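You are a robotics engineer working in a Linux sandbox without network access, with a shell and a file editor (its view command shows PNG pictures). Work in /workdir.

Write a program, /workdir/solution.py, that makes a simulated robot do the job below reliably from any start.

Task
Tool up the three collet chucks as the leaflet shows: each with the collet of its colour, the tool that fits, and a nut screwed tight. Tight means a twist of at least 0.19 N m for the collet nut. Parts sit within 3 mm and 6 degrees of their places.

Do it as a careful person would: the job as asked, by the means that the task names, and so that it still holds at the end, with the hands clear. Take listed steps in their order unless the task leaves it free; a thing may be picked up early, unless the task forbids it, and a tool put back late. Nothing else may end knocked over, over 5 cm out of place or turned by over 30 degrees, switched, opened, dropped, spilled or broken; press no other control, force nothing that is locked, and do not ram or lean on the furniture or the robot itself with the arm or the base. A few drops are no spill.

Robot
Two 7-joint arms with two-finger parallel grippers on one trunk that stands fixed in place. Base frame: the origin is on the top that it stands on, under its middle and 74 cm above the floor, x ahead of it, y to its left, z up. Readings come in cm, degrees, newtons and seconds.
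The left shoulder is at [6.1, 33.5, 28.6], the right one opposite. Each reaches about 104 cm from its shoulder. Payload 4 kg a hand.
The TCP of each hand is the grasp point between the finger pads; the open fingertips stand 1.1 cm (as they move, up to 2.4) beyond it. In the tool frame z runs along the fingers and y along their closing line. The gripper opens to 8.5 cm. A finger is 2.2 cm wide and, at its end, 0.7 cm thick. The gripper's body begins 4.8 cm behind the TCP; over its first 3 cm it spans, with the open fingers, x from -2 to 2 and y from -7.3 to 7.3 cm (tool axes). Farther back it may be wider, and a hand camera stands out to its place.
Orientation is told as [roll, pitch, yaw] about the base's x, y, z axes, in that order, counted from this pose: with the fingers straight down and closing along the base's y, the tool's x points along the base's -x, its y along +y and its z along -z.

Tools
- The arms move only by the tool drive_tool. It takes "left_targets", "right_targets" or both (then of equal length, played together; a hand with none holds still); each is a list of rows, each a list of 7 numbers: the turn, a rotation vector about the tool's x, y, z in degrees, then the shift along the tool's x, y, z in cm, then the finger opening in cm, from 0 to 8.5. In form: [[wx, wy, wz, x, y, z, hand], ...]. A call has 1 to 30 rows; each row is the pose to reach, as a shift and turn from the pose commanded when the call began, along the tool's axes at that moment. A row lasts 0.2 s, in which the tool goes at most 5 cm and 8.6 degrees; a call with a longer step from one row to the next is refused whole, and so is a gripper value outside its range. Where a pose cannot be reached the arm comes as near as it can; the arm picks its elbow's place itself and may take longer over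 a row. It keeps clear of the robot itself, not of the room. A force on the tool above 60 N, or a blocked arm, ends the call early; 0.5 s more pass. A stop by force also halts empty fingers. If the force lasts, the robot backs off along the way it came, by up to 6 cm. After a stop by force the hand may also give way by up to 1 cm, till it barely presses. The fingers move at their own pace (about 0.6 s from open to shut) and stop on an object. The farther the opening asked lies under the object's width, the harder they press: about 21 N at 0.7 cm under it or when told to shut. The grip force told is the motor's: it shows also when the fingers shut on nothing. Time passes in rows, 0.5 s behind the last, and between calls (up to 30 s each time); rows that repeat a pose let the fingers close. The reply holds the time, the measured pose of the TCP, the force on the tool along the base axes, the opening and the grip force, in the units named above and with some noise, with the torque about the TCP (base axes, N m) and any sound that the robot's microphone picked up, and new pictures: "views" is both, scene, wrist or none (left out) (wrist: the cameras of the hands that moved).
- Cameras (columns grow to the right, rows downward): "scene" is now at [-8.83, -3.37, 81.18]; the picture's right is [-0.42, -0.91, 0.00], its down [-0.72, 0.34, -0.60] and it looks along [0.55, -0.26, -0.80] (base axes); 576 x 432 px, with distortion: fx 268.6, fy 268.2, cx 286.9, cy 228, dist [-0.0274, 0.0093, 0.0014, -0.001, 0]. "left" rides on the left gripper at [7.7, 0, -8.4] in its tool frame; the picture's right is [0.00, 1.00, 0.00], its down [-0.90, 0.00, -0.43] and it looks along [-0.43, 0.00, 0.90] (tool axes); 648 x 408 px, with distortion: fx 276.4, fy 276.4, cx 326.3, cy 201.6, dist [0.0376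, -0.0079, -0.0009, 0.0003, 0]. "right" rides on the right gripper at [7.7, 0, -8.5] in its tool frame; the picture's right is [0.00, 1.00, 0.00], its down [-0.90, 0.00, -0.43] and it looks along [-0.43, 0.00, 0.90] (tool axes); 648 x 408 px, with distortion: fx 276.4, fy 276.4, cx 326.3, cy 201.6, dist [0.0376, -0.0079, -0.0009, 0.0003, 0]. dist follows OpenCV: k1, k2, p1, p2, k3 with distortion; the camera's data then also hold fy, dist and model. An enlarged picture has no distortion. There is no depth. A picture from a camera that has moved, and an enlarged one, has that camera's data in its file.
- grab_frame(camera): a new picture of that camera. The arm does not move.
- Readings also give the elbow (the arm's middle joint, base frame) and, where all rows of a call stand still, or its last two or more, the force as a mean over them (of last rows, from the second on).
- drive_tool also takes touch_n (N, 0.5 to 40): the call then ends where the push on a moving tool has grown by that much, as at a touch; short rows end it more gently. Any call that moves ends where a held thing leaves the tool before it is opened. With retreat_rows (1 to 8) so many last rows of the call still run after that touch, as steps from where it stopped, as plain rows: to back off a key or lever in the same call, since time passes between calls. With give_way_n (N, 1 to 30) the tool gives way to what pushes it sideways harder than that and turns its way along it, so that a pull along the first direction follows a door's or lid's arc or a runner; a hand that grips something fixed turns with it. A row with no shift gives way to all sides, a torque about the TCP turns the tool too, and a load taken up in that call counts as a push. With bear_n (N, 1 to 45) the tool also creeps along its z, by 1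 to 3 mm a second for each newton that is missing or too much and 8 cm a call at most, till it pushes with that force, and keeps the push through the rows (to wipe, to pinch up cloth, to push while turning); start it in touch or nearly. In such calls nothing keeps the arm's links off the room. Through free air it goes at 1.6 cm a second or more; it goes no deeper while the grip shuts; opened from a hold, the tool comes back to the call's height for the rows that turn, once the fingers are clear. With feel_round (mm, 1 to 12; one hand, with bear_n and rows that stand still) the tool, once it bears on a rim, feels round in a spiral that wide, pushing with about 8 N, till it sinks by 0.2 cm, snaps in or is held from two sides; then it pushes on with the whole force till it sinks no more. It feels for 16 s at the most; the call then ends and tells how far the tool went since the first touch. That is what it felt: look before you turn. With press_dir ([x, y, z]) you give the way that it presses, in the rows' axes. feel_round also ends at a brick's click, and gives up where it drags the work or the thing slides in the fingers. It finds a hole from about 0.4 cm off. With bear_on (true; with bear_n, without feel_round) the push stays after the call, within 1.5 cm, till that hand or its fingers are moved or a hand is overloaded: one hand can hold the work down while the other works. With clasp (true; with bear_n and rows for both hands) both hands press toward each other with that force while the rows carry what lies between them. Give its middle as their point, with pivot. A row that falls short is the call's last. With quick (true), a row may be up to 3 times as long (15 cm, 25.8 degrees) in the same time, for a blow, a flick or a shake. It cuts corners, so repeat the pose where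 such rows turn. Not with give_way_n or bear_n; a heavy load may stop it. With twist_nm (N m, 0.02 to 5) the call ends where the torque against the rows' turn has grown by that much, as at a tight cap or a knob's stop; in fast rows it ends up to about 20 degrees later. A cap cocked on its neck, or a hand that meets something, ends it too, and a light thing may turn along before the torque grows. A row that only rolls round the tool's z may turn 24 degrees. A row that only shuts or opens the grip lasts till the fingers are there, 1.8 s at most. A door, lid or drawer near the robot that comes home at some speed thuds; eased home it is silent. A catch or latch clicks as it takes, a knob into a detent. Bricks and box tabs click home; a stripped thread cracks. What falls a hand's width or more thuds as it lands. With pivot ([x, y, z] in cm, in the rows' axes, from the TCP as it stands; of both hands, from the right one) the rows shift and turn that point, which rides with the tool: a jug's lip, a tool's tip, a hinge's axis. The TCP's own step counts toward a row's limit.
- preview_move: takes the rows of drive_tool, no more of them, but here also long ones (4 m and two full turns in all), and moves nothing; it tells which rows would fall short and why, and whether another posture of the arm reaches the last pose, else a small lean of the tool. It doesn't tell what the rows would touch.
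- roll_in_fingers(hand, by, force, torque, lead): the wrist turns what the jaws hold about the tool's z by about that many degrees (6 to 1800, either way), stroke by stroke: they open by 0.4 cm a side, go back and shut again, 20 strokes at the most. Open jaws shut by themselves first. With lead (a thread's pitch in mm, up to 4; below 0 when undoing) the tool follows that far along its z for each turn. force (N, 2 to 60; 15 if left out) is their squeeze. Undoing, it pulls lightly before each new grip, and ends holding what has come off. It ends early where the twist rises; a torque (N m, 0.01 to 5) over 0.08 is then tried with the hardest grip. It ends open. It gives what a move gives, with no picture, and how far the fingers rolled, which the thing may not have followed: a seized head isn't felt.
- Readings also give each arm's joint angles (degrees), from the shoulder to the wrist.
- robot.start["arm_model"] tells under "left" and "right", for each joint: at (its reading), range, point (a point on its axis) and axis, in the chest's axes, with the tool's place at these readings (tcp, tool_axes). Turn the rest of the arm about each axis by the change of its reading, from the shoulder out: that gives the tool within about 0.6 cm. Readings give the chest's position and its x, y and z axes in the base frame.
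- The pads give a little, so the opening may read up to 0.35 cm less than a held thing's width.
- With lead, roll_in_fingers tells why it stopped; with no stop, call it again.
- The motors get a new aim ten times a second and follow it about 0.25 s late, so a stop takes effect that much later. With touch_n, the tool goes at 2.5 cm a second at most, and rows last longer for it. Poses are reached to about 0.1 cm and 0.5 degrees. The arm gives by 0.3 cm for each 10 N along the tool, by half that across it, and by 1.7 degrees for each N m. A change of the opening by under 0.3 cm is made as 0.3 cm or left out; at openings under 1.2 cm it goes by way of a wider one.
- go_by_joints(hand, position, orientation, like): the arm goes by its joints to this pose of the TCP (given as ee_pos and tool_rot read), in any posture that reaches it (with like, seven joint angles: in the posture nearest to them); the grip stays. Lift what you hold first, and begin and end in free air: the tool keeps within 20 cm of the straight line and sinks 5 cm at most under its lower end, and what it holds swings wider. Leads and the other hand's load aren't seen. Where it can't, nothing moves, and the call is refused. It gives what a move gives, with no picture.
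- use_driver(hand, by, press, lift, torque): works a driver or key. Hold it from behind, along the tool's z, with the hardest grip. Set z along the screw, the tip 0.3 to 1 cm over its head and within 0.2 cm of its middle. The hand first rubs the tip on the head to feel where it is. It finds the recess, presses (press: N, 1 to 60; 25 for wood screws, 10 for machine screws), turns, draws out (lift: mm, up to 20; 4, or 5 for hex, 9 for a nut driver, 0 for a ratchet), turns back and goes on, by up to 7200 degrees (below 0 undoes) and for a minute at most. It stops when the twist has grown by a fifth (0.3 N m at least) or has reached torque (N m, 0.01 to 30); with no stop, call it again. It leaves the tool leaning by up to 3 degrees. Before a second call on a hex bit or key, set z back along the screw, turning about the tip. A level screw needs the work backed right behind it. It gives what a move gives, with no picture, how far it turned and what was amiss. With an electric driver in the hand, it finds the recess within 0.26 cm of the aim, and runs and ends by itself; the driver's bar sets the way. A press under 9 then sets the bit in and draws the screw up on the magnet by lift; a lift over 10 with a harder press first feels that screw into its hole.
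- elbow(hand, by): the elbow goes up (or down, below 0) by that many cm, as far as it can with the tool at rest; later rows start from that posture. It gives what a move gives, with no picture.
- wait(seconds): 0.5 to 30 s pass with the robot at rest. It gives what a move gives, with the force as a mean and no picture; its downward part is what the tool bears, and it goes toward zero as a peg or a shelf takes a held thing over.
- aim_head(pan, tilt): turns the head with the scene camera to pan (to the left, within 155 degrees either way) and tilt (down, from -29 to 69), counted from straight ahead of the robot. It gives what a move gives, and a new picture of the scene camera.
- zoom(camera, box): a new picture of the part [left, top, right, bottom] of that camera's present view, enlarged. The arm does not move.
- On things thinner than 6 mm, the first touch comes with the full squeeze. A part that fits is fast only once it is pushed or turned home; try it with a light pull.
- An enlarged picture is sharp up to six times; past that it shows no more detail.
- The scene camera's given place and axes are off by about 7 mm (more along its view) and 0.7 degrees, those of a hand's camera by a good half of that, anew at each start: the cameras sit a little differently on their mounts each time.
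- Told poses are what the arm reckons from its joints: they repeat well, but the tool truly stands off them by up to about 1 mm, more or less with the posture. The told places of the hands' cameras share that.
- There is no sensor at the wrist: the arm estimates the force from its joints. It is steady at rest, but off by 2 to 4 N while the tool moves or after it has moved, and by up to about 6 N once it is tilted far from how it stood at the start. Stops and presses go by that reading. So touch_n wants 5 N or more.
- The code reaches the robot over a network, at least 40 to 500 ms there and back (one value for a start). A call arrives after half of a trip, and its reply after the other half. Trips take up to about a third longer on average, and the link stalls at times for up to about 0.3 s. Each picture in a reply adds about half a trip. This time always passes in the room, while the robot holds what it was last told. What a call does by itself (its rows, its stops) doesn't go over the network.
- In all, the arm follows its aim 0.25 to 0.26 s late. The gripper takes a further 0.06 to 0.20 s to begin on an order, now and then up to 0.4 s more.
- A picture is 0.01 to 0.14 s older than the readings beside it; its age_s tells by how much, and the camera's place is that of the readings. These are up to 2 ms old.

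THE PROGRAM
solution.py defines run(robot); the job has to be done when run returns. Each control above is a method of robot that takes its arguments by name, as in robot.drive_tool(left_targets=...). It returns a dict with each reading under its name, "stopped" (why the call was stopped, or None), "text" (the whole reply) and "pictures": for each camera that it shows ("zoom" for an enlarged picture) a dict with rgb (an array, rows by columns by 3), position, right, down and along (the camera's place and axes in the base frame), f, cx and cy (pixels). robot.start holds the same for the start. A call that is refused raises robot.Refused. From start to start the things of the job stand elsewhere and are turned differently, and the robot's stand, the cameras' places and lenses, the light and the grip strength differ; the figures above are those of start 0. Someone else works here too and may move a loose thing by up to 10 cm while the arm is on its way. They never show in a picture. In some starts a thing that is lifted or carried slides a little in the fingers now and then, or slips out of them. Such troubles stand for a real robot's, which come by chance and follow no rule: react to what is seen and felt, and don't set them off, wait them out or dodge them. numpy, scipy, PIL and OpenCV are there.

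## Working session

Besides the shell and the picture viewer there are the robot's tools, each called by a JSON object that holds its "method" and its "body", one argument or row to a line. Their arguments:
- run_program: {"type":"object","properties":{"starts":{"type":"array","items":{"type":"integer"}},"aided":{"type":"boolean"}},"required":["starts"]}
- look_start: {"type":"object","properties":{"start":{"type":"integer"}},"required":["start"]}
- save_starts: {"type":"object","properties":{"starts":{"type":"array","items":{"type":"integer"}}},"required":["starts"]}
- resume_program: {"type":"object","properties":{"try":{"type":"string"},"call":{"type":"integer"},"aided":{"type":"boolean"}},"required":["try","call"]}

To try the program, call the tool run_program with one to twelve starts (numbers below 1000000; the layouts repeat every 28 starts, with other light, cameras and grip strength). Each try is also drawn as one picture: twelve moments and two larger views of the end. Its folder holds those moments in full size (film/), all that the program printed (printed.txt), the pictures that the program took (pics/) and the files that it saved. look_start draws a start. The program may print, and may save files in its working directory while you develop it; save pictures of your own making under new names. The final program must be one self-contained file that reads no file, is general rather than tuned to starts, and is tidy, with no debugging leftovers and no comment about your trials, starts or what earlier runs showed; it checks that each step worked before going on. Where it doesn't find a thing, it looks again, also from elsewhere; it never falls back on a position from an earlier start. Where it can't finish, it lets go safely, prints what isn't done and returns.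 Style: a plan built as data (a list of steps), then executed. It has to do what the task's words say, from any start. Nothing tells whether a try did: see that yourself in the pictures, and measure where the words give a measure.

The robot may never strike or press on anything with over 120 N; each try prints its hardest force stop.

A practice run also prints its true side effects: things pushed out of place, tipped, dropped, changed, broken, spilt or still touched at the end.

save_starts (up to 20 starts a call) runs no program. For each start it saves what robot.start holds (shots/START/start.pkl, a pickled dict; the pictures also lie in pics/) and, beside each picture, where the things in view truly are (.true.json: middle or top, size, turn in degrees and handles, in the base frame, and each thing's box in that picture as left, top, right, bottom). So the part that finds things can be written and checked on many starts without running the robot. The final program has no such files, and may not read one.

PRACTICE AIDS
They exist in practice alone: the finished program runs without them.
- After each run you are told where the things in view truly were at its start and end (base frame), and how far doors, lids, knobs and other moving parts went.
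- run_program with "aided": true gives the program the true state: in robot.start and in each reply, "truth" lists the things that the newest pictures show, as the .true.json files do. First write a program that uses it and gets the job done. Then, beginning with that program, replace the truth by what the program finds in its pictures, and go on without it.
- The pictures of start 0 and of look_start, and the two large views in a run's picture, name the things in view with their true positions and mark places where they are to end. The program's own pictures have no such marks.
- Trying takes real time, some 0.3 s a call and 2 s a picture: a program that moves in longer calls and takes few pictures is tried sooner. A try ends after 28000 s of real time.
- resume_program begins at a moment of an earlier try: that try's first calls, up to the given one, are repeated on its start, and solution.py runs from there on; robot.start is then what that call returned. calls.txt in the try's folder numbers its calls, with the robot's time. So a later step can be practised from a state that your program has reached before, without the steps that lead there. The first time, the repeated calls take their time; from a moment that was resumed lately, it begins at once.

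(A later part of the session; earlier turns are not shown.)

```bash
cd /workdir; cat src/00_head* src/10_parts* src/20_vision*
```

```text
"""Tool up three collet chucks: collets, then tools, then nuts screwed tight.

Lengths are in cm and angles in radians unless a name says degrees; places are in the base frame.
The head camera maps the bench, the hand cameras are calibrated on the chucks and measure every
part before it is taken, while it is held and after it is placed.
"""
from collections import namedtuple
from dataclasses import dataclass, field
from functools import cached_property
from itertools import permutations, product

import cv2
import numpy as np
from scipy import ndimage
from scipy.optimize import least_squares
from scipy.sparse.csgraph import dijkstra
from scipy.spatial import ConvexHull
from scipy.spatial.transform import Rotation


class Trouble(Exception):
    """A step did not go as it should; the text tells what was seen or felt."""


class Slipped(Trouble):
    """A held part has left the fingers."""


# ---------------------------------------------------------------------------------- geometry

AHEAD, LEFT, UP = np.eye(3)
FINGERS_DOWN = np.diag([-1.0, 1.0, -1.0])
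DEG = np.pi / 180


def norm(v):
    return np.linalg.norm(v, axis=-1)


def unit(v):
    return v / np.maximum(norm(v), 1e-9)[..., None]


def inverse(rot):
    return np.swapaxes(rot, -1, -2)


def apply(rot, v):
    return (rot @ np.asarray(v, float)[..., None])[..., 0]


def turn(vector):
    """Rotation matrices of rotation vectors."""
    vector = np.asarray(vector, float)
    return Rotation.from_rotvec(vector.reshape(-1, 3)).as_matrix().reshape(vector.shape[:-1] + (3, 3))


def turn_about(axis, angle):
    return turn(np.asarray(angle, float)[..., None] * axis)


def turn_vector(rot):
    return Rotation.from_matrix(rot.reshape(-1, 3, 3)).as_rotvec().reshape(rot.shape[:-2] + (3,))


def turn_between(a, b):
    """The smallest rotation that takes direction a to direction b."""
    across = np.cross(a, b)
    return turn_about(unit(across) if norm(across) > 1e-6 else LEFT, np.arctan2(norm(across), a @ b))


def slant(axis):
    """Angle between an axis and the vertical."""
    return np.arccos(np.clip(axis[..., 2], -1, 1))


def heading(direction):
    return np.arctan2(direction[1], direction[0])


def ramp(value, low, high):
    return np.clip((value - low) / (high - low), 0, 1)


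def hand_rotation(yaw, tilt):
    """Hand axes with a level closing line; a positive tilt lowers the camera's side."""
    return turn_about(UP, yaw) @ turn_about(LEFT, -np.asarray(tilt, float)) @ FINGERS_DOWN


def grid(*ranges):
    return np.stack(np.meshgrid(*ranges, indexing="ij"), -1).reshape(-1, len(ranges)).astype(float)


def rings(*circles, count=64):
    """Points on circles about the z axis, each given as (radius, height)."""
    angle = np.linspace(0, 2 * np.pi, count, endpoint=False)
    return np.vstack([np.stack([r * np.cos(angle), r * np.sin(angle), 0 * angle + z], -1) for r, z in circles])


def box_corners(size):
    return grid([-0.5, 0.5], [-0.5, 0.5], [0, 1]) * size


@dataclass
class Pose:
    place: np.ndarray
    rot: np.ndarray = field(default_factory=lambda: np.eye(3))

    @property
    def axis(self):
        return self.rot[..., 2]

    def to_world(self, points):
        return self.place + np.asarray(points, float) @ self.rot.T

    def to_local(self, points):
        return (points - self.place) @ self.rot

    def then(self, inner):
        return Pose(self.place + apply(self.rot, inner.place), self.rot @ inner.rot)

    def undone(self):
        return Pose(-apply(inverse(self.rot), self.place), inverse(self.rot))

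    def shifted(self, by):
        return Pose(self.place + by, self.rot)

    def __getitem__(self, index):
        return Pose(self.place[index], self.rot[index])


def upright(x, y, z=0.0, yaw=0.0):
    return Pose(np.array([x, y, z], float), turn_about(UP, yaw))


def hull(points, grown=0.0):
    """The planes that bound the convex hull of points, moved outward by grown."""
    return np.unique(ConvexHull(points).equations.round(5), axis=0) - [0, 0, 0, grown]


def hull_of_spheres(spheres):
    directions = unit(np.delete(grid([-1, 0, 1], [-1, 0, 1], [-1, 0, 1]), 13, 0))
    along = unit(spheres[-1, :3] - spheres[0, :3])
    normals = directions @ turn_between(UP, along).T
    return np.c_[normals, -np.max(spheres[:, :3] @ normals.T + spheres[:, 3:], 0)]


class Solids:
    """Convex bodies, each given by its bounding planes."""

    def __init__(self, hulls):
        self.planes = np.vstack(hulls).astype(np.float32)
        self.first = np.cumsum([0] + [len(planes) for planes in hulls[:-1]])

    def _heights(self, points):
        return np.asarray(points, np.float32) @ self.planes[:, :3].T + self.planes[:, 3]

    def distances(self, points):
        """From each point to each body; never more than the true distance."""
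        return np.maximum.reduceat(self._heights(points), self.first, -1)

    def hide(self, eye, points):
        """Whether a body stands between the eye and each point."""
        at_eye = self._heights(eye)
        fall = at_eye - self._heights(points) - 0.1
        share = at_eye / np.where(np.abs(fall) < 1e-6, 1e-6, fall)
        enter = np.maximum.reduceat(np.where(fall > -1e-6, share, 0), self.first, -1)
        leave = np.minimum.reduceat(np.where(fall > -1e-6, 1, share), self.first, -1)
        return np.any(np.maximum(enter, 0) < np.minimum(leave, 1), -1)


# ------------------------------------------------------------------------------- the parts

# An outline is the edge of the convex hull of its points. The cue names the picture in which the
# inside is brighter than the outside. Where the thing's own body hides it, it is not looked for.
Outline = namedtuple("Outline", "points cue body", defaults=(None,))


def outlines_of(*pieces):
    """The outlines of a body of revolution; each piece is a cue and then pairs of radius and height."""
    body = Solids([hull(rings(*profile, count=16)) for _, *profile in pieces if len(profile) > 1])
    return [Outline(rings(*profile), cue, body) for cue, *profile in pieces]


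FLANGE_TOP = 6.77
RIM_HEIGHT = 9.4
CAP_HEIGHT = 10.6
THREAD_LEAD_MM = 1.5

BLOCK_SIZE = np.array([28.0, 8.6, 5.0])
STAND_SIZE = np.array([17.0, 11.0, 1.8])
STAND_HOLE_FLOOR = 0.4
LEAFLET_WIDTH, LEAFLET_DEPTH, LEAFLET_HEIGHT, LEAFLET_LEAN = 42.0, 19.3, 26.5, 15.0
LEAFLET_SHAPE = np.array([[x, y, z] for x in (-LEAFLET_WIDTH / 2, LEAFLET_WIDTH / 2) for y, z in (
    (0, 0), (0, 0.5), (LEAFLET_LEAN - 0.2, LEAFLET_HEIGHT), (LEAFLET_LEAN + 0.2, LEAFLET_HEIGHT), (LEAFLET_DEPTH, 0))])

# A chuck's place is the middle of the top of its dark flange.
CHUCK_ROW = grid([-9.5, 0, 9.5], [0], [FLANGE_TOP])
NOSE_PROFILE = ((1.62, 0), (1.62, RIM_HEIGHT - FLANGE_TOP))
FLANGE_PROFILE = ((2.19, 0), (2.29, -0.17), (2.29, -1.5), (2.25, BLOCK_SIZE[2] - FLANGE_TOP))
FLANGE = outlines_of(("dark", *FLANGE_PROFILE), ("any", *NOSE_PROFILE))[0]
BAND = rings((1.62, 0.38))


@dataclass(frozen=True, eq=False)
class Kind:
    """A body of revolution; heights count from its foot."""
    name: str
    mark: str           # the colour by which it is found ...
    mark_height: float  # ... and where that is
    outlines: list      # the first is that of the coloured piece
    stands: bool        # whether it can stand on its ends
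    lying: float        # slant of its axis when it lies on its side
    grip_height: float
    grip_width: float
    bite: float         # how far the fingertips reach past the grip height
    rest: float         # height of its foot when it has been set into a chuck
    floor: float        # what the fingertips stay above when they put it there
    play: float         # how far off the chuck's axis it may go in

    @cached_property
    def profile(self):
        points = np.vstack([outline.points for outline in self.outlines])
        return np.unique(np.c_[norm(points[:, :2]), points[:, 2]].round(2), axis=0)

    @property
    def radius(self):
        return self.profile[:, 0].max()

    @property
    def length(self):
        return self.profile[:, 1].max()


def collet(colour):
    outlines = outlines_of((colour, (0.964, 2.8), (0.964, 3.18), (0.82, 3.4)),
                           ("any", (0.89, 0), (1.255, 2.55), (1.255, 2.74), (0.964, 2.8)))
    return Kind(f"{colour} collet", colour, 3.1, outlines, stands=True, lying=82 * DEG,
                grip_height=2.6, grip_width=2.5, bite=0.8, rest=7.2, floor=RIM_HEIGHT, play=0.15)


def tool(name, mark, shank_radius, head, *nose):
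    shank = ("any", (shank_radius - 0.04, 0), (shank_radius, 0.04), (shank_radius, 4.5))
    radius = max(head[1:])[0]
    return Kind(name, mark, 5.4, outlines_of(head, shank, *nose), stands=False,
                lying=np.pi / 2 - (radius - shank_radius) / 4.6,
                grip_height=5.25, grip_width=2 * radius, bite=0.7, rest=6.6, floor=CAP_HEIGHT, play=0.05)


# A nut is set on the start of the thread, and goes down to NUT_SEAT when it is screwed on.
NUT = Kind("nut", "dark", 1.0, outlines_of(("dark", (2.0, 0), (2.03, 0.25), (2.03, 1.91), (1.96, 2.0)),
                                           ("any", (1.12, 2.0)), ("any", (1.65, 0))), stands=True, lying=90 * DEG,
           grip_height=1.0, grip_width=4.15, bite=0.6, rest=9.2, floor=FLANGE_TOP, play=0.08)
NUT_SEAT = 8.6

# What the leaflet shows: by the colour of the chuck, its collet and the tool whose shank fits that.
COLLETS = {colour: collet(colour) for colour in ("yellow", "green", "red")}
TOOLS = {
    "yellow": tool("grinding point", "pink", 0.29, ("pink", (0.67, 4.5), (0.73, 4.62), (0.73, 6.2), (0.25, 6.97))),
    "green": tool("deburring brush", "blue", 0.39, ("blue", (0.45, 4.35), (0.73, 4.63), (0.73, 6.0), (0.65, 6.95))),
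    "red": tool("edge finder", "dark", 0.49, ("black", (0.62, 4.4), (0.68, 4.43), (0.68, 5.96), (0.62, 6.0)),
                ("bright", (0.48, 6.01)), ("any", (0.48, 6.0), (0.48, 6.44)), ("any", (0.195, 6.44), (0.195, 7.0))),
}
KINDS = [*COLLETS.values(), *TOOLS.values(), NUT]


# ---------------------------------------------------------------------------------- vision

def told_pose(picture):
    axes = np.array([picture["right"], picture["down"], picture["along"]], float).T
    return Pose(np.array(picture["position"], float), Rotation.from_matrix(axes).as_matrix())


class Camera:
    """A pinhole at its told pose, which is corrected by the error of its mount as far as that is known."""

    def __init__(self, picture, told, mount_error):
        self.focal = np.array([picture["f"], picture.get("fy", picture["f"])], float)
        self.centre = np.array([picture["cx"], picture["cy"]], float)
        self.size = np.array(picture["rgb"].shape[1::-1])
        self.told = told
        self.correct(mount_error)

    def correct(self, mount_error):
        self.pose = self.told.then(Pose(mount_error[:3], turn(mount_error[3:])))

    def project(self, points):
        local = self.pose.to_local(points)
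        return self.centre + self.focal * local[..., :2] / np.maximum(local[..., 2:], 0.5)

    def shows(self, pixels, border=0):
        return np.all((pixels >= border) & (pixels <= self.size - 1 - border), -1)

    def pixels_per_cm(self, points):
        return self.focal[0] / np.maximum(norm(points - self.pose.place), 1.0)

    def at_height(self, point, z):
        """Where the line of sight through a point has that height."""
        sight = point - self.pose.place
        return point + sight * (z - point[2]) / min(sight[2], -1e-3)


class View(Camera):
    """One picture, without distortion."""

    def __init__(self, picture, mount_error):
        super().__init__(picture, told_pose(picture), mount_error)
        rgb = np.ascontiguousarray(picture["rgb"])
        if picture.get("dist") is not None:
            lens = np.diag([*self.focal, 1.0])
            lens[:2, 2] = self.centre
            maps = cv2.initUndistortRectifyMap(lens, np.array(picture["dist"], float), None, lens,
                                               rgb.shape[1::-1], cv2.CV_32FC1)
            rgb = cv2.remap(rgb, *maps, cv2.INTER_LINEAR, borderMode=cv2.BORDER_REPLICATE)
        self.rgb = cv2.GaussianBlur(rgb.astype(np.float32), (0, 0), 1.0)
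        self.layers = {}

    def layer(self, name):
        if name not in self.layers:
            make = self._membership if name.startswith("is ") else self._cue
            self.layers[name] = np.asarray(make(name), np.float32)
        return self.layers[name]

    def _cue(self, name):
        """A picture that steps by about one at the edge of a thing."""
        r, g, b = np.moveaxis(self.rgb, -1, 0)
        return {"yellow": lambda: (np.minimum(r, g) - b) / 70,
                "green": lambda: (g - r) / 45,
                "red": lambda: (r - g) / 70,
                "pink": lambda: (r - g) / 55,
                "blue": lambda: (b - r) / 55,
                "dark": lambda: (r + b - 2.5 * g) / 40,
                "black": lambda: self.layer("grey") - np.maximum(r, g) / 70,
                "bright": lambda: np.maximum(r, g) / 50,
                "plain": lambda: (r + b - 2 * g) / 25,
                "grey": lambda: ramp(np.log((g + 6) ** 2 / (r + 6) / (b + 6)), 0.4, 0),
                "any": lambda: np.dstack([self.rgb / 45, self.layer("grey")])}[name]()

    def _membership(self, name):
        """From zero to one, how well each pixel fits a colour."""
        r, g, b = np.moveaxis(self.rgb, -1, 0)
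        over_red, over_blue = np.log((g + 6) / (r + 6)), np.log((g + 6) / (b + 6))
        green, cool = over_red + over_blue, over_red - over_blue
        tinted = ramp(np.abs(cool), 0.35, 0.5)
        bench = ramp(green, 0.13, 0.21) * ramp(green, 0.7, 0.55) * (1 - tinted)
        light = g / (np.median(g[bench > 0.5]) if np.mean(bench > 0.5) > 0.03 else 115.0)
        dark = ramp(light, 0.5, 0.38)
        return {"is bench": lambda: bench * (1 - dark),
                "is dark": lambda: (np.maximum(dark, ramp(green, 0.14, 0.06) * ramp(light, 0.85, 0.65))
                                    * (1 - tinted) * ramp(green, 0.7, 0.55) * ramp(green, -0.4, -0.25)),
                "is pale": lambda: ramp(green, 0.2, 0.12) * ramp(np.abs(cool), 0.35, 0.25) * ramp(light, 0.6, 0.9),
                "is yellow": lambda: (ramp(over_blue, 0.35, 0.55) * ramp(over_red, 0.12, 0.04)
                                      * ramp(over_red, -0.55, -0.4)),
                "is green": lambda: ramp(green, 0.48, 0.66) * ramp(over_red, 0.25, 0.35) * ramp(over_blue, 0.12, 0.2),
                "is red": lambda: ramp(over_red, -0.25, -0.45) * ramp(over_blue, 0.4, 0.3),
                "is pink": lambda: (ramp(over_red, -0.18, -0.3) * ramp(over_red, -0.9, -0.7)
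                                    * ramp(over_blue, 0.12, 0.02)),
                "is blue": lambda: ramp(cool, 0.22, 0.34) * ramp(over_blue, -0.05, -0.13)}[name]()

    def sample(self, name, pixels):
        """A layer at pixels of any shape: the nearest value for many, interpolated for few."""
        layer = self.layer(name)
        if not 0 < pixels.size < 40000:
            column, row = np.moveaxis(np.clip(np.rint(pixels), 0, self.size - 1).astype(np.int32), -1, 0)
            return layer[row, column]
        values = cv2.remap(layer, pixels.reshape(1, -1, 2).astype(np.float32), None, cv2.INTER_LINEAR,
                           borderMode=cv2.BORDER_REPLICATE)
        return values.reshape(pixels.shape[:-1] + layer.shape[2:])

    def silhouette(self, points):
        """The convex hull of points in the picture: its corners' indices and pixels, its sides' normals."""
        pixels = self.project(points)
        index = cv2.convexHull(pixels.astype(np.float32), returnPoints=False)[:, 0]
        corners = pixels[index]
        side = np.roll(corners, -1, 0) - corners
        normals = unit(np.stack([side[:, 1], -side[:, 0]], -1))
        return index, corners, normals * np.sign(np.sum(normals * (corners - corners.mean(0))))


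def trace(view, outline, pose, solids, spacing=0.1):
    """Visible points of an outline, about spacing cm apart: in its own frame, as pixels, and their normals."""
    index, corners, normals = view.silhouette(pose.to_world(outline.points))
    length = norm(np.roll(corners, -1, 0) - corners)
    ends = np.cumsum(length)
    count = int(np.clip(ends[-1] / view.pixels_per_cm(pose.to_world(outline.points[0])) / spacing, 4, 200))
    along = (np.arange(count) + 0.5) / count * ends[-1]
    side = np.searchsorted(ends, along)
    share = ((ends[side] - along) / np.maximum(length[side], 1e-9))[:, None]
    points = share * outline.points[index][side] + (1 - share) * outline.points[np.roll(index, -1)][side]
    pixels = view.project(pose.to_world(points))
    visible = view.shows(pixels, 3) & ~solids.hide(view.pose.place, pose.to_world(points))
    if outline.body:
        visible &= ~outline.body.hide(pose.to_local(view.pose.place), points)
    return points[visible], pixels[visible], normals[side][visible]


def contrast(view, cue, pixels, normals, gap):
    """How much the cue falls across an edge, from gap pixels inside to gap pixels outside."""
    step = view.sample(cue, pixels - gap * normals) - view.sample(cue, pixels + gap * normals)
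    return 0.6 * np.tanh(norm(step[..., :3])) + np.maximum(step[..., 3], 0) if cue == "any" else step


def find_edges(view, cue, pixels, normals, reach):
    """Along each normal, the offset of the clearest edge within reach, and its strength."""
    offsets = np.linspace(-reach, reach, 25)
    places = pixels[:, None] + offsets[:, None] * normals[:, None]
    strength = contrast(view, cue, places, normals[:, None], max(1.5, reach / 8))
    rows = np.arange(len(pixels))
    peak = (strength[:, 1:-1] >= strength[:, :-2]) & (strength[:, 1:-1] > strength[:, 2:])
    rank = peak * np.tanh(2 * strength[:, 1:-1]) * (1 - 0.5 * np.abs(offsets[1:-1]) / reach)
    best = 1 + np.argmax(rank, 1)
    before, top, after = (strength[rows, best + k] for k in (-1, 0, 1))
    between = np.clip(0.5 * (before - after) / np.minimum(before - 2 * top + after, -1e-6), -1, 1)
    return offsets[best] + between * (offsets[1] - offsets[0]), np.where(rank.max(1) > 0, top, 0)


def slide(view, outlines, pose, shifts, solids, gap=0.12):
    """The best of the shifts for laying the outlines on edges: the length (cm) that it explains, and the pose."""
    middle = pose.to_world(outlines[0].points.mean(0))
    moves = view.project(middle + shifts) - view.project(middle)
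    gap, spacing = max(1.5, gap * view.pixels_per_cm(middle)), 0.2
    score = np.zeros(len(shifts))
    for outline in outlines:
        _, pixels, normals = trace(view, outline, pose, solids, spacing)
        step = contrast(view, outline.cue, pixels + moves[:, None], normals, gap)
        score += np.sum(np.tanh(1.5 * step) - 0.2, 1) * spacing
    return score.max(), pose.shifted(shifts[np.argmax(score)])


def level_shifts(reach, step=0.12):
    steps = np.arange(-reach, reach + step / 2, step)
    shifts = grid(steps, steps, [0])
    return shifts[norm(shifts) <= reach + step / 2]


def fit(view, outlines, pose, spread, solids, reach=0.25, axes=np.eye(3)):
    """Lay outlines on the picture's edges, which are sought up to reach (cm) away.

    spread tells how far the pose may be off: three shifts along the axes and three turns about them.
    Returns the pose and, for each outline, how many of its points were found and how many are visible.
    """
    spread = np.asarray(spread, float)
    pivot = outlines[0].points.mean(0)
    first, change = pose, np.zeros(6)

    def moved(by):
        shift, spin = (by * spread).reshape(2, 3) @ axes.T
        rot = turn(spin) @ first.rot
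        return Pose(first.to_world(pivot) + shift - rot @ pivot, rot)

    for narrowing in (1, 0.6, 0.3, 0, 0):
        window = max(4.0, max(narrowing * reach, 0.1) * view.pixels_per_cm(pose.to_world(pivot)))
        nudged = [moved(change + 1e-3 * step) for step in np.eye(6)]
        rows = []
        for number, outline in enumerate(outlines):
            points, pixels, normals = trace(view, outline, pose, solids)
            offset, strength = find_edges(view, outline.cue, pixels, normals, window)
            slopes = np.sum(([view.project(p.to_world(points)) for p in nudged] - pixels) * normals, -1).T / 1e-3
            rows.append((slopes * 4 / window, offset * 4 / window, ramp(strength, 0.06, 0.25), 0 * offset + number))
        slopes, gaps, weights, owners = map(np.concatenate, zip(*rows))
        step = np.zeros(6)
        for tolerance in (6, 3, 2, 1.5):
            trust = weights / (1 + ((gaps - slopes @ step) / tolerance) ** 2) ** 2 / 6
            step = np.linalg.solve(slopes.T * trust @ slopes + np.eye(6), slopes.T * trust @ gaps - change)
        change = change + step
        pose = moved(change)
    found = (weights > 0.5) & (np.abs(gaps - slopes @ step) < 1.8)
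    return pose, *(np.bincount(owners[chosen].astype(int), minlength=len(outlines)) for chosen in (found, ...))


def match_template(view, template, places, facing=None):
    """The score and level pose at which a template's points best meet the colours that they ask for.

    facing is a point that has to lie in front of it, on the side of its -y.
    """
    def best_of(places, yaws):
        scores = np.zeros((len(yaws), len(places)))
        for score, rot in zip(scores, turn_about(UP, yaws)):
            for layer, points in template:
                pixels = view.project(places[:, None] + points @ rot.T)
                score += np.mean(view.sample(layer, pixels) * view.shows(pixels), 1) / len(template)
            if facing is not None:
                score *= (facing - places) @ rot[:, 1] < 0
        i, j = np.unravel_index(np.argmax(scores), scores.shape)
        return scores[i, j], places[j], yaws[i]

    _, place, yaw = best_of(places, np.arange(0, 360, 6) * DEG)
    score, place, yaw = best_of(place + level_shifts(2.5, 0.25), yaw + np.arange(-6, 7) * DEG)
    return score, upright(*place, yaw)


def border(size, margin, height, count=7):
    """Points along a rectangle that lies margin outside one of that size."""
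    x, y = size[:2] / 2 + margin
    return np.vstack([grid(np.linspace(-x, x, count), [-y, y], [height]), grid([-x, x], [-y / 2, 0, y / 2], [height])])


def leaflet_face(across, up):
    """Points of the leaflet's face, by their shares of its half width and of its height."""
    return grid(across, up) @ [[LEAFLET_WIDTH / 2, 0, 0], [0, LEAFLET_LEAN, LEAFLET_HEIGHT]]


BLOCK_TEMPLATE = [
    ("is pale", border(BLOCK_SIZE, -0.9, BLOCK_SIZE[2])),
    ("is dark", (CHUCK_ROW[:, None] + rings((2.0, -0.7), count=8)).reshape(-1, 3)),
    ("is bench", border(BLOCK_SIZE, 2.0, BLOCK_SIZE[2] / 2))]
STAND_TEMPLATE = [
    ("is pale", np.vstack([border(STAND_SIZE, -0.9, STAND_SIZE[2]), grid([-3, 3], [-3, 0, 3], [STAND_SIZE[2]])])),
    ("is bench", border(STAND_SIZE, 1.4, STAND_SIZE[2] / 2))]
LEAFLET_TEMPLATE = [
    ("is pale", leaflet_face(np.linspace(-0.94, 0.94, 9), [0.07])),
    ("is pale", leaflet_face([-0.94, 0, 0.94], [0.25, 0.5, 0.75, 0.92])),
    ("is bench", grid(np.linspace(-0.5, 0.5, 9) * LEAFLET_WIDTH, [-1.8], [0])),
    ("is bench", grid([-LEAFLET_WIDTH / 2 - 2, LEAFLET_WIDTH / 2 + 2], [0, 1.5, 3], [0]))]
```

```bash
cd /workdir; cat src/30_world*
```

```text
# ------------------------------------------------------------------------ what is on the bench

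@dataclass(eq=False)
class Part:
    kind: Kind
    pose: Pose

    @property
    def points(self):
        return self.pose.to_world(rings(*self.kind.profile, count=12))

    @property
    def middle(self):
        return self.pose.to_world([0, 0, self.kind.length / 2])

    @property
    def mark(self):
        return self.pose.to_world([0, 0, self.kind.mark_height])

    @property
    def lies(self):
        return abs(self.pose.axis[2]) < 0.95


Guess = namedtuple("Guess", "sure part")


@dataclass(eq=False)
class Chuck:
    colour: str
    place: np.ndarray
    parts: list = field(default_factory=list)

    @property
    def top(self):
        return max([RIM_HEIGHT] + [part.points[:, 2].max() for part in self.parts])

    def at(self, z):
        return np.append(self.place[:2], z)


def within(pose, size, places, margin=0.0):
    return np.all(np.abs(pose.to_local(places)[..., :2]) <= size[:2] / 2 + margin, -1)


def fit_fixture(view, pose, corners, solids):
    return fit(view, [Outline(corners, "plain")], pose, [1, 1, 0, 0, 0, 0.05], solids, 1.5)[0]


class World:
    """The bench and the things on it, as last seen."""

    def __init__(self):
        self.bench = self.bench_size = self.block = self.stand = self.leaflet = None
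        self.chucks, self.loose = [], []
        self.doubt = 3.0  # how far what the head camera tells may be off

    def map_fixtures(self, view, robot):
        """Find the bench, the tool stand and the leaflet in a picture of the whole bench; returns the block's pose."""
        xs, ys = np.arange(-30, 130, 1.5), np.arange(-90, 90, 1.5)
        places = grid(xs, ys, [0])
        pixels = view.project(places)
        green = ((view.sample("is bench", pixels) > 0.5) & view.shows(pixels)).reshape(len(xs), -1)
        green = ndimage.binary_opening(green, np.ones((3, 3)))
        labels = ndimage.label(green)[0]
        top = (green & (np.bincount(labels.ravel())[labels] > 150)).ravel()
        if not top.any():
            raise Trouble("the bench is not in view")
        middle, size, angle = cv2.minAreaRect(places[top, :2].astype(np.float32))
        self.bench, self.bench_size = upright(*middle, 0, angle * DEG), np.array(size)
        covered = ndimage.binary_dilation(~green, iterations=2).ravel()
        places = places[within(self.bench, self.bench_size, places, -2) & covered]

        def matched(name, template, places, facing=None):
            score, pose = match_template(view, template, places, facing)
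            if score < 0.55:
                raise Trouble(f"the {name} is not in view")
            return pose

        block = matched("block", BLOCK_TEMPLATE, places)
        free = ~within(block, BLOCK_SIZE, places, 4) & ~robot.hide(view.pose.place, places + UP)
        stand = matched("tool stand", STAND_TEMPLATE, places[free])
        leaflet = matched("leaflet", LEAFLET_TEMPLATE, places, block.place)
        self.stand = fit_fixture(view, stand, box_corners(STAND_SIZE), robot)
        self.leaflet = fit_fixture(view, leaflet, LEAFLET_SHAPE, robot)
        return block

    def place_block(self, block):
        self.block = block
        for chuck, place in zip(self.chucks, block.to_world(CHUCK_ROW)):
            chuck.place = place

    def wall(self):
        """A wall is taken to rise from that edge of the bench to which the leaflet turns its back."""
        sides = [(sign * self.bench.rot[:, i], self.bench_size[i] / 2) for i in (0, 1) for sign in (1, -1)]
        outward, half = max(sides, key=lambda side: side[0] @ self.leaflet.rot[:, 1] - side[1] / 100)
        return np.array([[*-outward, outward @ self.bench.place + half + 1.5 - self.doubt]])

    def hulls(self, without=(), cautious=False):
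        """The hulls of all things but the ones named; cautious ones allow for the head camera's error."""
        doubt = self.doubt if cautious else 0.0
        things = [("bench", BENCH_TOP), ("wall", self.wall()),
                  ("leaflet", hull(self.leaflet.to_world(LEAFLET_SHAPE), doubt)),
                  ("stand", hull(self.stand.to_world(box_corners(STAND_SIZE)))),
                  ("block", hull(self.block.to_world(box_corners(BLOCK_SIZE))))]
        things += [(chuck, hull(chuck.place + rings(*profile, count=12)))
                   for chuck in self.chucks for profile in (FLANGE_PROFILE, NOSE_PROFILE)]
        things += [(part, hull(part.points)) for part in self.loose + sum((c.parts for c in self.chucks), [])]
        return [planes for thing, planes in things if thing not in without]

    def surface(self, places):
        """The height of the top on which a thing at these places would rest."""
        return np.select([within(self.block, BLOCK_SIZE, places), within(self.stand, STAND_SIZE, places)],
                         [BLOCK_SIZE[2], STAND_SIZE[2]], 0.0)

    def cells(self, step, margin=0.0):
        """Places all over the bench, in rows."""
        x, y = (np.arange(-half, half, step) for half in self.bench_size / 2 + margin)
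        places = self.bench.to_world(grid(x, y, [0]))
        places[:, 2] = self.surface(places)
        return places.reshape(len(x), len(y), 3)


BENCH_TOP = np.array([[0.0, 0, 1, 0]])


def patches(view, kind, world, solids):
    """The middles of the patches of a kind's colour, at the height where it has that when it stands."""
    step = 0.3
    places = world.cells(step, margin=3)
    places[..., 2] = np.maximum(places[..., 2] + 1, kind.mark_height)
    pixels = view.project(places)
    marked = view.shows(pixels) & (view.pixels_per_cm(places) > 5) & (view.sample("is " + kind.mark, pixels) > 0.5)
    marked[marked] = ~solids.hide(view.pose.place, places[marked])
    labels = ndimage.label(marked, np.ones((3, 3)))[0]
    middles = []
    for number, box in enumerate(ndimage.find_objects(labels), 1):
        patch = ndimage.binary_fill_holes(labels[box] == number)
        if 0.3 < patch.sum() * step ** 2 / kind.radius ** 2 < 25:
            depth = ndimage.distance_transform_edt(np.pad(patch, 1))[1:-1, 1:-1]
            middles.append(np.average(places[box][patch], 0, depth[patch] ** 3))
    return middles


def resting_poses(view, kind, spot, world, fallen):
    """The ways in which a part may stand, and may have fallen, if its mark is seen at that spot."""
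    lying = [(yaw, kind.lying) for yaw in np.arange(0, 360, 15) * DEG]
    for yaw, lean in [(0, 0)] + (lying + [(0, np.pi)]) * fallen:
        rot = turn_about(UP, yaw) @ turn_about(LEFT, lean)
        mark = kind.mark_height * rot[:, 2]
        for floor in (0, STAND_HOLE_FLOOR, STAND_SIZE[2], BLOCK_SIZE[2]):
            foot_height = floor - np.min(rings(*kind.profile, count=4) @ rot[2])
            pose = Pose(view.at_height(spot, foot_height + mark[2]) - mark, rot)
            middle = Part(kind, pose).middle
            surface = world.surface(middle)
            in_hole = (floor, surface, lean) == (STAND_HOLE_FLOOR, STAND_SIZE[2], 0) and kind is not NUT
            resting = floor == surface and (fallen or kind.stands)
            if (in_hole or resting) and within(world.bench, world.bench_size, middle):
                yield pose


def judged(view, kind, solids, pose, found, visible):
    """How sure it is that a fitted part is there, by its edges and by its colour, which ends at them."""
    part = Part(kind, pose)
    _, pixels, normals = trace(view, kind.outlines[0], pose, solids)
    scale = normals * view.pixels_per_cm(part.middle)
    inside, outside = (view.sample("is " + kind.mark, pixels + depth * scale) for depth in (-0.2, 0.35))
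    coloured = min(found[0], 0.2 * len(pixels) + 2 * np.sum(inside - outside)) / max(visible[0], 25)
    lacking = visible[1:].sum() * ramp(found[1:].sum() / max(visible[1:].sum(), 1), 0.75, 0.1)
    return Guess(coloured * (1 - lacking / max(visible.sum(), 1)), part)


def surest(guesses):
    return max(guesses, key=lambda guess: guess.sure, default=Guess(0.0, None))


def apart(guesses):
    """The guesses from the surest on, without those that overlap a surer one."""
    kept = []
    for guess in sorted(guesses, key=lambda guess: -guess.sure):
        part = guess.part
        if all(norm(part.mark - other.mark) > 0.9 * (part.kind.radius + other.kind.radius) for _, other in kept):
            kept.append(guess)
    return kept


def best_scored(slides, count):
    return [pose for score, pose in sorted(slides, key=lambda slid: -slid[0])[:count] if score > 0.5]


def settle(view, kind, pose, solids, reach):
    """Fit a resting part that is within reach of that pose; one that lies may be propped up on something."""
    part = Part(kind, pose)
    turns = turn_about(UP, np.arange(-9, 10, 3) * DEG if part.lies else [0])
    slides = [slide(view, kind.outlines, Pose(part.mark + rot @ (pose.place - part.mark), rot @ pose.rot),
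                    level_shifts(reach), solids) for rot in turns]
    pose = max(slides, key=lambda slid: slid[0])[1]
    spread = [1, 1, 0.1, 0.06, 0.06, 0.2] if part.lies else [1, 1, 0, 0, 0, 0]
    return judged(view, kind, solids, *fit(view, kind.outlines, pose, spread, solids))


def recognise(view, kind, spot, world, solids, fallen=True):
    """The best guess at a part of this kind that stands, or may have fallen, at that spot."""
    slides = [slide(view, kind.outlines, pose, level_shifts(kind.radius, 0.2), solids, gap=0.2)
              for pose in resting_poses(view, kind, spot, world, fallen)]
    guesses = [settle(view, kind, pose, solids, 0.25) for pose in best_scored(slides, 4)]
    return surest(Guess(sure - 0.015 * rank, part) for rank, (sure, part) in enumerate(guesses)
                  if solids.distances(part.mark).min() > 0.45 * kind.radius)


def sitting(view, kind, place, solids):
    """The best guess at a part of this kind that sits, at whatever height, on the upright axis through place."""
    slides = [slide(view, kind.outlines, upright(*place[:2], height), np.outer([-0.1, 0, 0.1], UP), solids)
              for height in np.arange(NUT_SEAT if kind is NUT else kind.rest, kind.rest + 2.5, 0.3)]
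    spread = [0.05, 0.05, 0.3, 0.01, 0.01, 0]
    return surest(judged(view, kind, solids, *fit(view, kind.outlines, pose, spread, solids, 0.2))
                  for pose in best_scored(slides, 1))


def in_fingers(view, part, hand, solids):
    """The best guess at a held part, which may have slid or swung between the fingers since it was at that pose."""
    kind, pose = part.kind, part.pose
    closing, grip = hand.rot[:, 1], np.array([0, 0, kind.grip_height])
    shifts = np.outer([-0.1, 0, 0.1], hand.rot[:, 0])
    slides = []
    for swing, drop in product(np.arange(-15, 16, 5) * DEG, np.arange(-0.8, 1.7, 0.2)):
        rot = turn_about(closing, swing) @ pose.rot
        slid = Pose(pose.to_world(grip) - drop * UP - rot @ grip, rot)
        score, slid = slide(view, kind.outlines, slid, shifts, solids)
        slides.append((score - 3 * abs(swing), slid))
    guesses = []
    for start, bonus in zip([pose] + best_scored(slides, 1), (0.06, 0)):
        spread = [0.08, 0.1, 0.04, 0.01, 0.01, 0]
        fitted, found, visible = fit(view, kind.outlines, start, spread, solids, axes=hand.rot)
        guesses.append(Guess(found.sum() / max(visible.sum(), 25) + bonus, Part(kind, fitted)))
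    return surest(guesses)
```

```bash
cd /workdir; cat src/40_arm*
```

```text
# -------------------------------------------------------------------------------- the robot

def fingertip(opening):
    """How far the fingertips stand beyond the TCP."""
    return np.sqrt(5.7 ** 2 - (opening / 2 - 0.55) ** 2) - 3.26


def finger_spheres(opening):
    """Spheres (x, y, z, radius) in the tool frame that fill a finger: its pad and its links."""
    tip, y = fingertip(opening), opening / 2
    pad = [(x, y + 0.35, tip - 0.33, 0.35) for x in (-0.8, 0, 0.8)]
    pad += [(x, y + 0.75, tip - back, 0.78) for back in (1.3, 2.4, 3.5) for x in (-0.4, 0.4)]
    links = [(x, y + 2.2, tip - 4.7, 1.0) for x in (-0.5, 0.5)]
    links += [(0, y + 1, tip - 5.2, 1.6), (0, y / 2 + 3.2, -5.2, 2.0), (0, 1.5, -6.9, 2.3), (0, 5.2, -8.3, 2.3)]
    return [np.array(group) * [1, side, 1, 1] for side in (1, -1) for group in (pad, links)]


WRIST_SPHERES = np.array([(0, 0, -11, 4.8), (8.3, 0, -9.7, 3.1), (-3.9, 0, -10.2, 3.1), (5, 2.3, -15.2, 4),
                          (5, -2.3, -15.2, 4), (0, 0, -16, 5.5), (0, 0, -21, 6), (0, 0, -26, 7.5)])
LINK_RADIUS = 7.5
LINK_SHARES = np.array([(1 - s, s, 0) for s in (0.4, 0.6, 0.8, 1)] + [(0, 1 - s, s) for s in (0.25, 0.5, 0.75, 1)])
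MAST = [rings((5.1, 0), (5.1, 4.8), (3.6, 8.5), count=12), grid([-12, 7.6], [-2.7, 2.7], [8.2, 10.9]),
        np.vstack([rings((2.2, 10), count=8), rings((2.4, 70), count=8) - 12 * AHEAD])]
HEAD = rings((7, 74), (11, 83), (7, 93), count=8) - 11 * AHEAD
PARK = np.array([0, 0, 38, 0, 114]) * DEG


def placed(spheres, pose):
    return np.c_[pose.to_world(spheres[:, :3]), spheres[:, 3]]


def hand_spheres(opening, held=None):
    spheres = finger_spheres(opening) + [WRIST_SPHERES]
    if held:
        ring = rings(*((r - 0.3, np.clip(z, 0.3, held.kind.length - 0.3)) for r, z in held.kind.profile), count=6)
        spheres.append(np.c_[held.pose.to_world(ring), np.full(len(ring), 0.3)])
    return np.vstack(spheres)


def euler_zyz(rot, flipped):
    angles = np.stack([np.arctan2(rot[..., 1, 2], rot[..., 0, 2]) + flipped * np.pi,
                       np.arccos(np.clip(rot[..., 2, 2], -1, 1)) * (1 - 2 * flipped),
                       np.arctan2(rot[..., 2, 1], -rot[..., 2, 0]) + flipped * np.pi], -1)
    return (angles + np.pi) % (2 * np.pi) - np.pi


class Chain:
    """An arm's kinematics, for many postures at once."""

    def __init__(self, start, side):
        model = start["arm_model"][side]
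        link = Pose(np.array(start["chest position"], float), np.array(start["chest axes"], float).T)
        points, axes = [], []
        for angle, point, axis in zip(np.radians(model["at"]), np.array(model["point"]), unit(np.array(model["axis"]))):
            points.append(link.to_world(point))
            axes.append(link.rot @ axis)
            back = turn_about(axis, -angle)
            link = link.then(Pose(point - back @ point, back))
        self.points, self.axes = np.array(points), np.array(axes)
        self.tool = link.then(Pose(np.array(model["tcp"]), Rotation.from_matrix(np.transpose(model["tool_axes"])).as_matrix()))
        self.shoulder = self.points[1]
        self.low, self.high = np.radians(model["range"]).T

    def forward(self, postures):
        """The tool's poses and the joints' points and axes."""
        link, points, axes = Pose(np.zeros(postures.shape[:-1] + (3,))), [], []
        for point, axis, angle in zip(self.points, self.axes, np.moveaxis(postures, -1, 0)):
            rot = turn_about(axis, angle)
            link = link.then(Pose(point - rot @ point, rot))
            points.append(link.place + link.rot @ point)
            axes.append(link.rot @ axis)
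        return link.then(self.tool), np.stack(points, -2), np.stack(axes, -2)

    def follow(self, postures, goal, steps=5):
        """The nearest postures at which the tool is at the goal, and whether they are good."""
        for _ in range(steps):
            tool, points, axes = self.forward(postures)
            error = np.concatenate([goal.place - tool.place, 30 * turn_vector(goal.rot @ inverse(tool.rot))], -1)
            rates = np.concatenate([np.cross(axes, tool.place[..., None, :] - points), 30 * axes], -1)
            step = apply(rates, np.linalg.solve(inverse(rates) @ rates + np.eye(6), error[..., None])[..., 0])
            postures = postures + step / np.maximum(1, np.abs(step).max(-1, keepdims=True) / 0.4)
        return postures, (norm(error) < 0.1) & (self.slack(postures) > 4 * DEG)

    def slack(self, postures):
        return np.minimum(postures - self.low, self.high - postures).min(-1)

    def postures_for(self, goal, swivel, shoulder_flipped, wrist_flipped):
        """Postures of a like arm without sideways offsets, with the elbow swung aside by swivel."""
        upper, fore, hand = norm(np.diff([*self.points[[1, 3, 5]], self.tool.place], axis=0))
        reach = goal.place - hand * goal.axis - self.shoulder
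        span, along = norm(reach), unit(reach)
        bend = np.arccos(np.clip((span ** 2 - upper ** 2 - fore ** 2) / (2 * upper * fore), -1, 1))
        rise = np.arccos(np.clip((upper ** 2 + span ** 2 - fore ** 2) / (2 * upper * span), -1, 1))[..., None]
        out = apply(turn(along * swivel), unit(UP - along[..., 2:] * along))
        x, z = along * np.sin(rise) - out * np.cos(rise), along * np.cos(rise) + out * np.sin(rise)
        upper_arm = np.stack([x, np.cross(z, x), z], -1)
        wrist = inverse(upper_arm @ turn_about(LEFT, bend)) @ goal.rot @ self.tool.rot.T
        angles = [euler_zyz(upper_arm, shoulder_flipped), bend[..., None], euler_zyz(wrist, wrist_flipped)]
        return np.concatenate(angles, -1) * np.sign(self.axes[:, 1] + self.axes[:, 2])

    def link_gaps(self, postures, spheres, solids):
        """The gaps between the arm's links and each solid, and last that between the hand and the arm."""
        tool, joints, _ = self.forward(postures)
        joints = joints[:, [1, 3, 5]]
        links = solids.distances(LINK_SHARES @ joints).min(1) - LINK_RADIUS
        column = self.shoulder * [[1, 1, share] for share in (0.1, 0.4, 0.7, 1)]
        inner = np.concatenate([LINK_SHARES[:3] @ joints, np.broadcast_to(column, (len(joints), 4, 3))], 1)
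        centres = tool.place[:, None] + spheres[:, :3] @ inverse(tool.rot)
        own = norm(centres[:, :, None] - inner[:, None]).min(2) - spheres[:, 3] - 6.0
        return np.c_[links, own.min(1)]

    def gaps(self, postures, spheres, solids):
        hand = hand_gaps(self.forward(postures)[0], spheres, solids)
        return np.minimum(self.link_gaps(postures, spheres, solids), np.c_[hand, np.full(len(hand), np.inf)])


def hand_gaps(tools, spheres, solids):
    """For each pose of the tool, the gap between the hand and each solid."""
    centres = tools.place[:, None] + spheres[:, :3] @ inverse(tools.rot)
    return np.min(solids.distances(centres) - spheres[:, 3:], 1)


class Rig:
    """The robot with its latest readings, its cameras and its arms."""

    def __init__(self, robot):
        self.robot, self.reading = robot, robot.start
        self.arms = [Arm(self, "right"), Arm(self, "left")]
        self.wide = dict(robot.start["pictures"])
        self.mounts = {arm.side: arm.pose.undone().then(told_pose(self.wide[arm.side])) for arm in self.arms}
        self.mast, self.head = [], []
        self.mount_errors = {name: np.zeros(6) for name in ("scene", "right", "left")}

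    def call(self, control, **arguments):
        try:
            reply = getattr(self.robot, control)(**arguments)
        except self.robot.Refused as refusal:
            raise Trouble(f"{control} was refused: {refusal}") from refusal
        if "left_ee_pos" in reply:
            self.reading = reply
        return reply

    def aim_head(self, pan, tilt):
        self.wide["scene"] = self.call("aim_head", pan=pan, tilt=tilt)["pictures"]["scene"]
        *self.mast, self.head = [hull(upright(0, 0, 0, pan * DEG).to_world(piece)) for piece in MAST + [HEAD]]
        return View(self.wide["scene"], self.mount_errors["scene"])

    def camera(self, name, hand=None):
        """A camera as it is now, or as it would be with its hand at that pose."""
        if name == "scene":
            told = told_pose(self.wide[name])
        else:
            told = (hand or next(arm.pose for arm in self.arms if arm.side == name)).then(self.mounts[name])
        return Camera(self.wide[name], told, self.mount_errors[name])

    def hulls(self, camera):
        """The parts of the robot that may stand in a camera's way, and what it holds."""
        arms = [arm.finger_hulls(arm.pose) if arm.side == camera else arm.hulls(arm.posture) for arm in self.arms]
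        return self.mast + sum(arms, []) + [hull(arm.load.points) for arm in self.arms if arm.held]

    def look(self, name):
        return View(self.call("grab_frame", camera=name)["pictures"][name], self.mount_errors[name])

    def zoom(self, name, points, margin):
        """An enlarged picture that shows these points and margin cm around them."""
        camera = self.camera(name)
        pixels = camera.project(points)
        half = np.max((np.ptp(pixels, axis=0) / 2 + margin * camera.pixels_per_cm(points.mean(0))) / camera.size)
        half = np.clip(half, 1 / 12, 1 / 2) * camera.size
        middle = np.clip((pixels.min(0) + pixels.max(0)) / 2, half, camera.size - half)
        return self.enlarge(name, [*(middle - half), *(middle + half)])

    def enlarge(self, name, box):
        picture = self.call("zoom", camera=name, box=[int(round(edge)) for edge in box])["pictures"]["zoom"]
        return View(picture, self.mount_errors[name])


class Arm:
    def __init__(self, rig, side):
        self.rig, self.side = rig, side
        self.chain = Chain(rig.reading, side)
        self.opening = 8.5
        self.held = None  # a Part, with its pose in the tool frame
        self.parked = False
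        self.trail = []  # the postures from which it has set out
        # At home the upper arm is upright and the hand is high, at the bearing that it has at the start.
        self.home = np.array([heading(self.pose.place - self.chain.shoulder) * self.chain.axes[0, 2], *PARK, self.posture[6]])

    def read(self, name):
        return np.array(self.rig.reading[f"{self.side}_{name}"], float)

    @property
    def pose(self):
        return Pose(self.read("ee_pos"), Rotation.from_euler("xyz", self.read("tool_rot") * DEG).as_matrix() @ FINGERS_DOWN)

    @property
    def posture(self):
        return self.read("joint angles") * DEG

    @property
    def width(self):
        return float(np.clip(self.read("gripper_width"), 0, 8.5))

    @property
    def spheres(self):
        return hand_spheres(self.width, self.held)

    @property
    def load(self):
        """The held part where it is now."""
        return Part(self.held.kind, self.pose.then(self.held.pose))

    def finger_hulls(self, tool):
        return [hull_of_spheres(placed(group, tool)) for group in finger_spheres(self.width)]

    def hulls(self, posture):
        tool, joints, _ = self.chain.forward(posture)
        links = np.c_[[self.chain.shoulder * [1, 1, 0], *joints[[1, 3, 5]]], [4.8, 4.8, 6, 6]]
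        return ([hull_of_spheres(links[i:i + 2]) for i in range(3)]
                + [hull_of_spheres(placed(WRIST_SPHERES, tool))] + self.finger_hulls(tool))

    def drive(self, rows, **options):
        return self.rig.call("drive_tool", **{f"{self.side}_targets": np.asarray(rows, float).tolist()}, **options)

    def fingers(self, opening):
        self.opening = opening
        self.drive([[0] * 6 + [opening]])

    def rows_to(self, goal, step):
        change = self.pose.undone().then(goal)
        whole = np.concatenate([turn_vector(change.rot) / DEG, change.place])
        count = int(np.clip(1.5 * max(norm(whole[:3]) / 4, norm(whole[3:]) / step), 2, 28))
        share = np.append(np.arange(1, count + 1) / count, [1, 1])
        return np.c_[np.outer(share ** 2 * (3 - 2 * share), whole), np.full(count + 2, self.opening)]

    def glide(self, goal, touch=None, step=1.2):
        """Go straight to a near pose, by at most step cm a row; tells whether nothing stopped the hand."""
        self.parked = False
        stopped = self.drive(self.rows_to(goal, step), **({"touch_n": touch} if touch else {}))["stopped"]
        self.check_grip()
        return not stopped

    def rise(self, height):
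        return self.glide(self.pose.shifted(height * UP), step=0.8)

    def feel_down(self, force, width_mm):
        """Bear straight down and feel round for a hole."""
        down = -self.pose.rot[2]
        self.drive([[0] * 6 + [self.opening]] * 3, bear_n=force, feel_round=width_mm, press_dir=down.tolist())
        self.check_grip()

    def swing(self, posture, halvings=2):
        """Go by the joints to a posture, in stretches that keep near a straight line."""
        self.parked = False
        start, goal = self.posture, self.chain.forward(posture)[0]
        places = self.chain.forward(np.linspace(start, posture, 11))[0].place
        if (norm(places - np.linspace(places[0], places[-1], 11)).max() < 12
                and places[:, 2].min() > places[[0, -1], 2].min() - 2.5):
            angles = Rotation.from_matrix(goal.rot @ FINGERS_DOWN).as_euler("xyz", degrees=True)
            try:
                reply = self.rig.call("go_by_joints", hand=self.side, position=goal.place.tolist(),
                                      orientation=angles.tolist(), like=(posture / DEG).tolist())
            except Trouble:
                halvings -= 1
                if halvings < 0:
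                    raise
            else:
                if reply["stopped"] or norm(self.pose.place - goal.place) > 2:
                    self.check_grip()
                    raise Trouble(f"the {self.side} arm was stopped on its way: {reply['stopped']}")
                return
        self.swing((start + posture) / 2, halvings)
        self.swing(posture, halvings)

    def check_grip(self):
        if self.held and self.width < 0.25:
            kind, self.held = self.held.kind, None
            raise Slipped(f"the {kind.name} slipped out of the fingers")


# --------------------------------------------------------------------------------- planning

# A station is a pose at which the hand works, with the posture in which the arm waits above it.
Station = namedtuple("Station", "cost arm goal posture")

TOUCH_GAP = 0.12
TRAVEL_GAPS = (2.5, 2.5, 2.0, 1.5, 1.0)
RANDOM = np.random.default_rng(0)


def nearness(gaps):
    """A cost for coming near solids, which is endless where the gap is too small."""
    return np.where(gaps < TOUCH_GAP, np.inf, np.maximum(1 / (np.maximum(gaps, 0) + 0.6) - 0.15, 0)).sum(-1)


def descent_gaps(goals, rise, spheres, solids):
    heights = np.linspace(0, rise, int(rise / 1.5) + 1)
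    return np.min([hand_gaps(goals.shifted(height * UP), spheres, solids) for height in heights], 0)


def stations(arm, goals, costs, rise, spheres, solids):
    """The best ways to come straight down by rise onto one of the goals, cheapest first."""
    chain = arm.chain
    hovers = goals.shifted(rise * UP)
    options = list(product(np.array([0, -20, 20, -40, 40, -65, 65]) * DEG, (0, 1), (0, 1)))
    postures = np.array([chain.postures_for(hovers, *option) for option in options])
    strain = (np.array([abs(swivel) + 0.5 * wrist_flipped for swivel, _, wrist_flipped in options])[:, None]
              + 0.25 * np.abs(postures[..., :3:2]).sum(-1) + 0.12 * np.abs(postures - arm.posture).sum(-1)
              + 2 * ramp(chain.slack(postures), 25 * DEG, 0))
    strain[chain.slack(postures) < 2 * DEG] = np.inf
    index = np.flatnonzero(np.isfinite(strain.min(0) + costs))
    if not len(index):
        return []
    total = np.full(len(goals.place), np.inf)
    total[index] = costs[index] + nearness(descent_gaps(goals[index], rise, spheres, solids))
    total = total + strain
    option, index = np.unravel_index(np.argsort(total, None)[:min(150, np.isfinite(total).sum())], total.shape)
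    if not len(index):
        return []
    above, good_above = chain.follow(postures[option, index], hovers[index])
    below, good_below = chain.follow(above, goals[index])
    gaps = np.minimum(chain.link_gaps(above, spheres, solids), chain.link_gaps(below, spheres, solids))
    total = np.where(good_above & good_below, total[option, index] + 3 * nearness(gaps), np.inf)
    return [Station(total[i], arm, goals[index[i]], above[i]) for i in np.argsort(total)[:6] if np.isfinite(total[i])]


def route(arm, goal, solids):
    """Postures between which straight lines in joint space lead clear of everything to the goal."""
    chain, start, spheres = arm.chain, arm.posture, arm.spheres
    least = chain.gaps(np.array([start, goal]), spheres, solids).min(0) - 0.3
    least = np.where(least > 0, np.maximum(0.8 * least, least - 0.5), least)

    def clear(a, b):
        count = int(np.abs(b - a) @ [80, 90, 60, 60, 35, 35, 12] / 3) + 3
        way = np.linspace(a, b, count)
        return all(np.all(chain.gaps(part, spheres, solids) >= least) for part in (way[count // 12::count // 6 + 1], way))

    def lifted(posture):
        tool = chain.forward(posture)[0]
        inward = unit((chain.shoulder - tool.place) * [1, 1, 0])
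        shifts = np.array([up * UP + back * inward for up, back in ((5, 0), (11, 0), (8, 8), (20, 4), (30, 12))])
        postures, good = chain.follow(np.tile(posture, (len(shifts), 1)), Pose(tool.place + shifts, tool.rot), 8)
        return list(postures[good])

    nodes = [start, goal] + lifted(start) + lifted(goal) + arm.trail[-5:]
    nodes += [np.array([end[0], *PARK, end[6]]) for end in (start, goal, (start + goal) / 2)]
    for gap in TRAVEL_GAPS:
        postures, least = np.array(nodes), np.minimum(least, gap)
        good = np.all(chain.gaps(postures, spheres, solids) >= least, 1) & (chain.slack(postures) > 0)
        postures = np.vstack([postures[:2], postures[2:][good[2:]]])
        lengths = np.abs(postures[:, None] - postures) @ [1, 1, 1, 1, 0.5, 0.5, 0.3] + 0.3
        checked = set()
        for _ in range(120):
            before = dijkstra(lengths, indices=0, return_predecessors=True)[1]
            if before[1] < 0:
                break
            path = [1]
            while path[0]:
                path.insert(0, before[path[0]])
            blocked = next((edge for edge in zip(path, path[1:])
                            if edge not in checked and not clear(*postures[list(edge)])), None)
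            if blocked is None:
                return postures[path[1:]]
            checked.update(zip(path[:path.index(blocked[0])], path[1:]))
            lengths[blocked] = lengths[blocked[::-1]] = np.inf
        nodes += list(RANDOM.choice(postures, 25) + RANDOM.normal(0, 0.35, (25, 7)))
    raise Trouble(f"no clear way for the {arm.side} arm")
```

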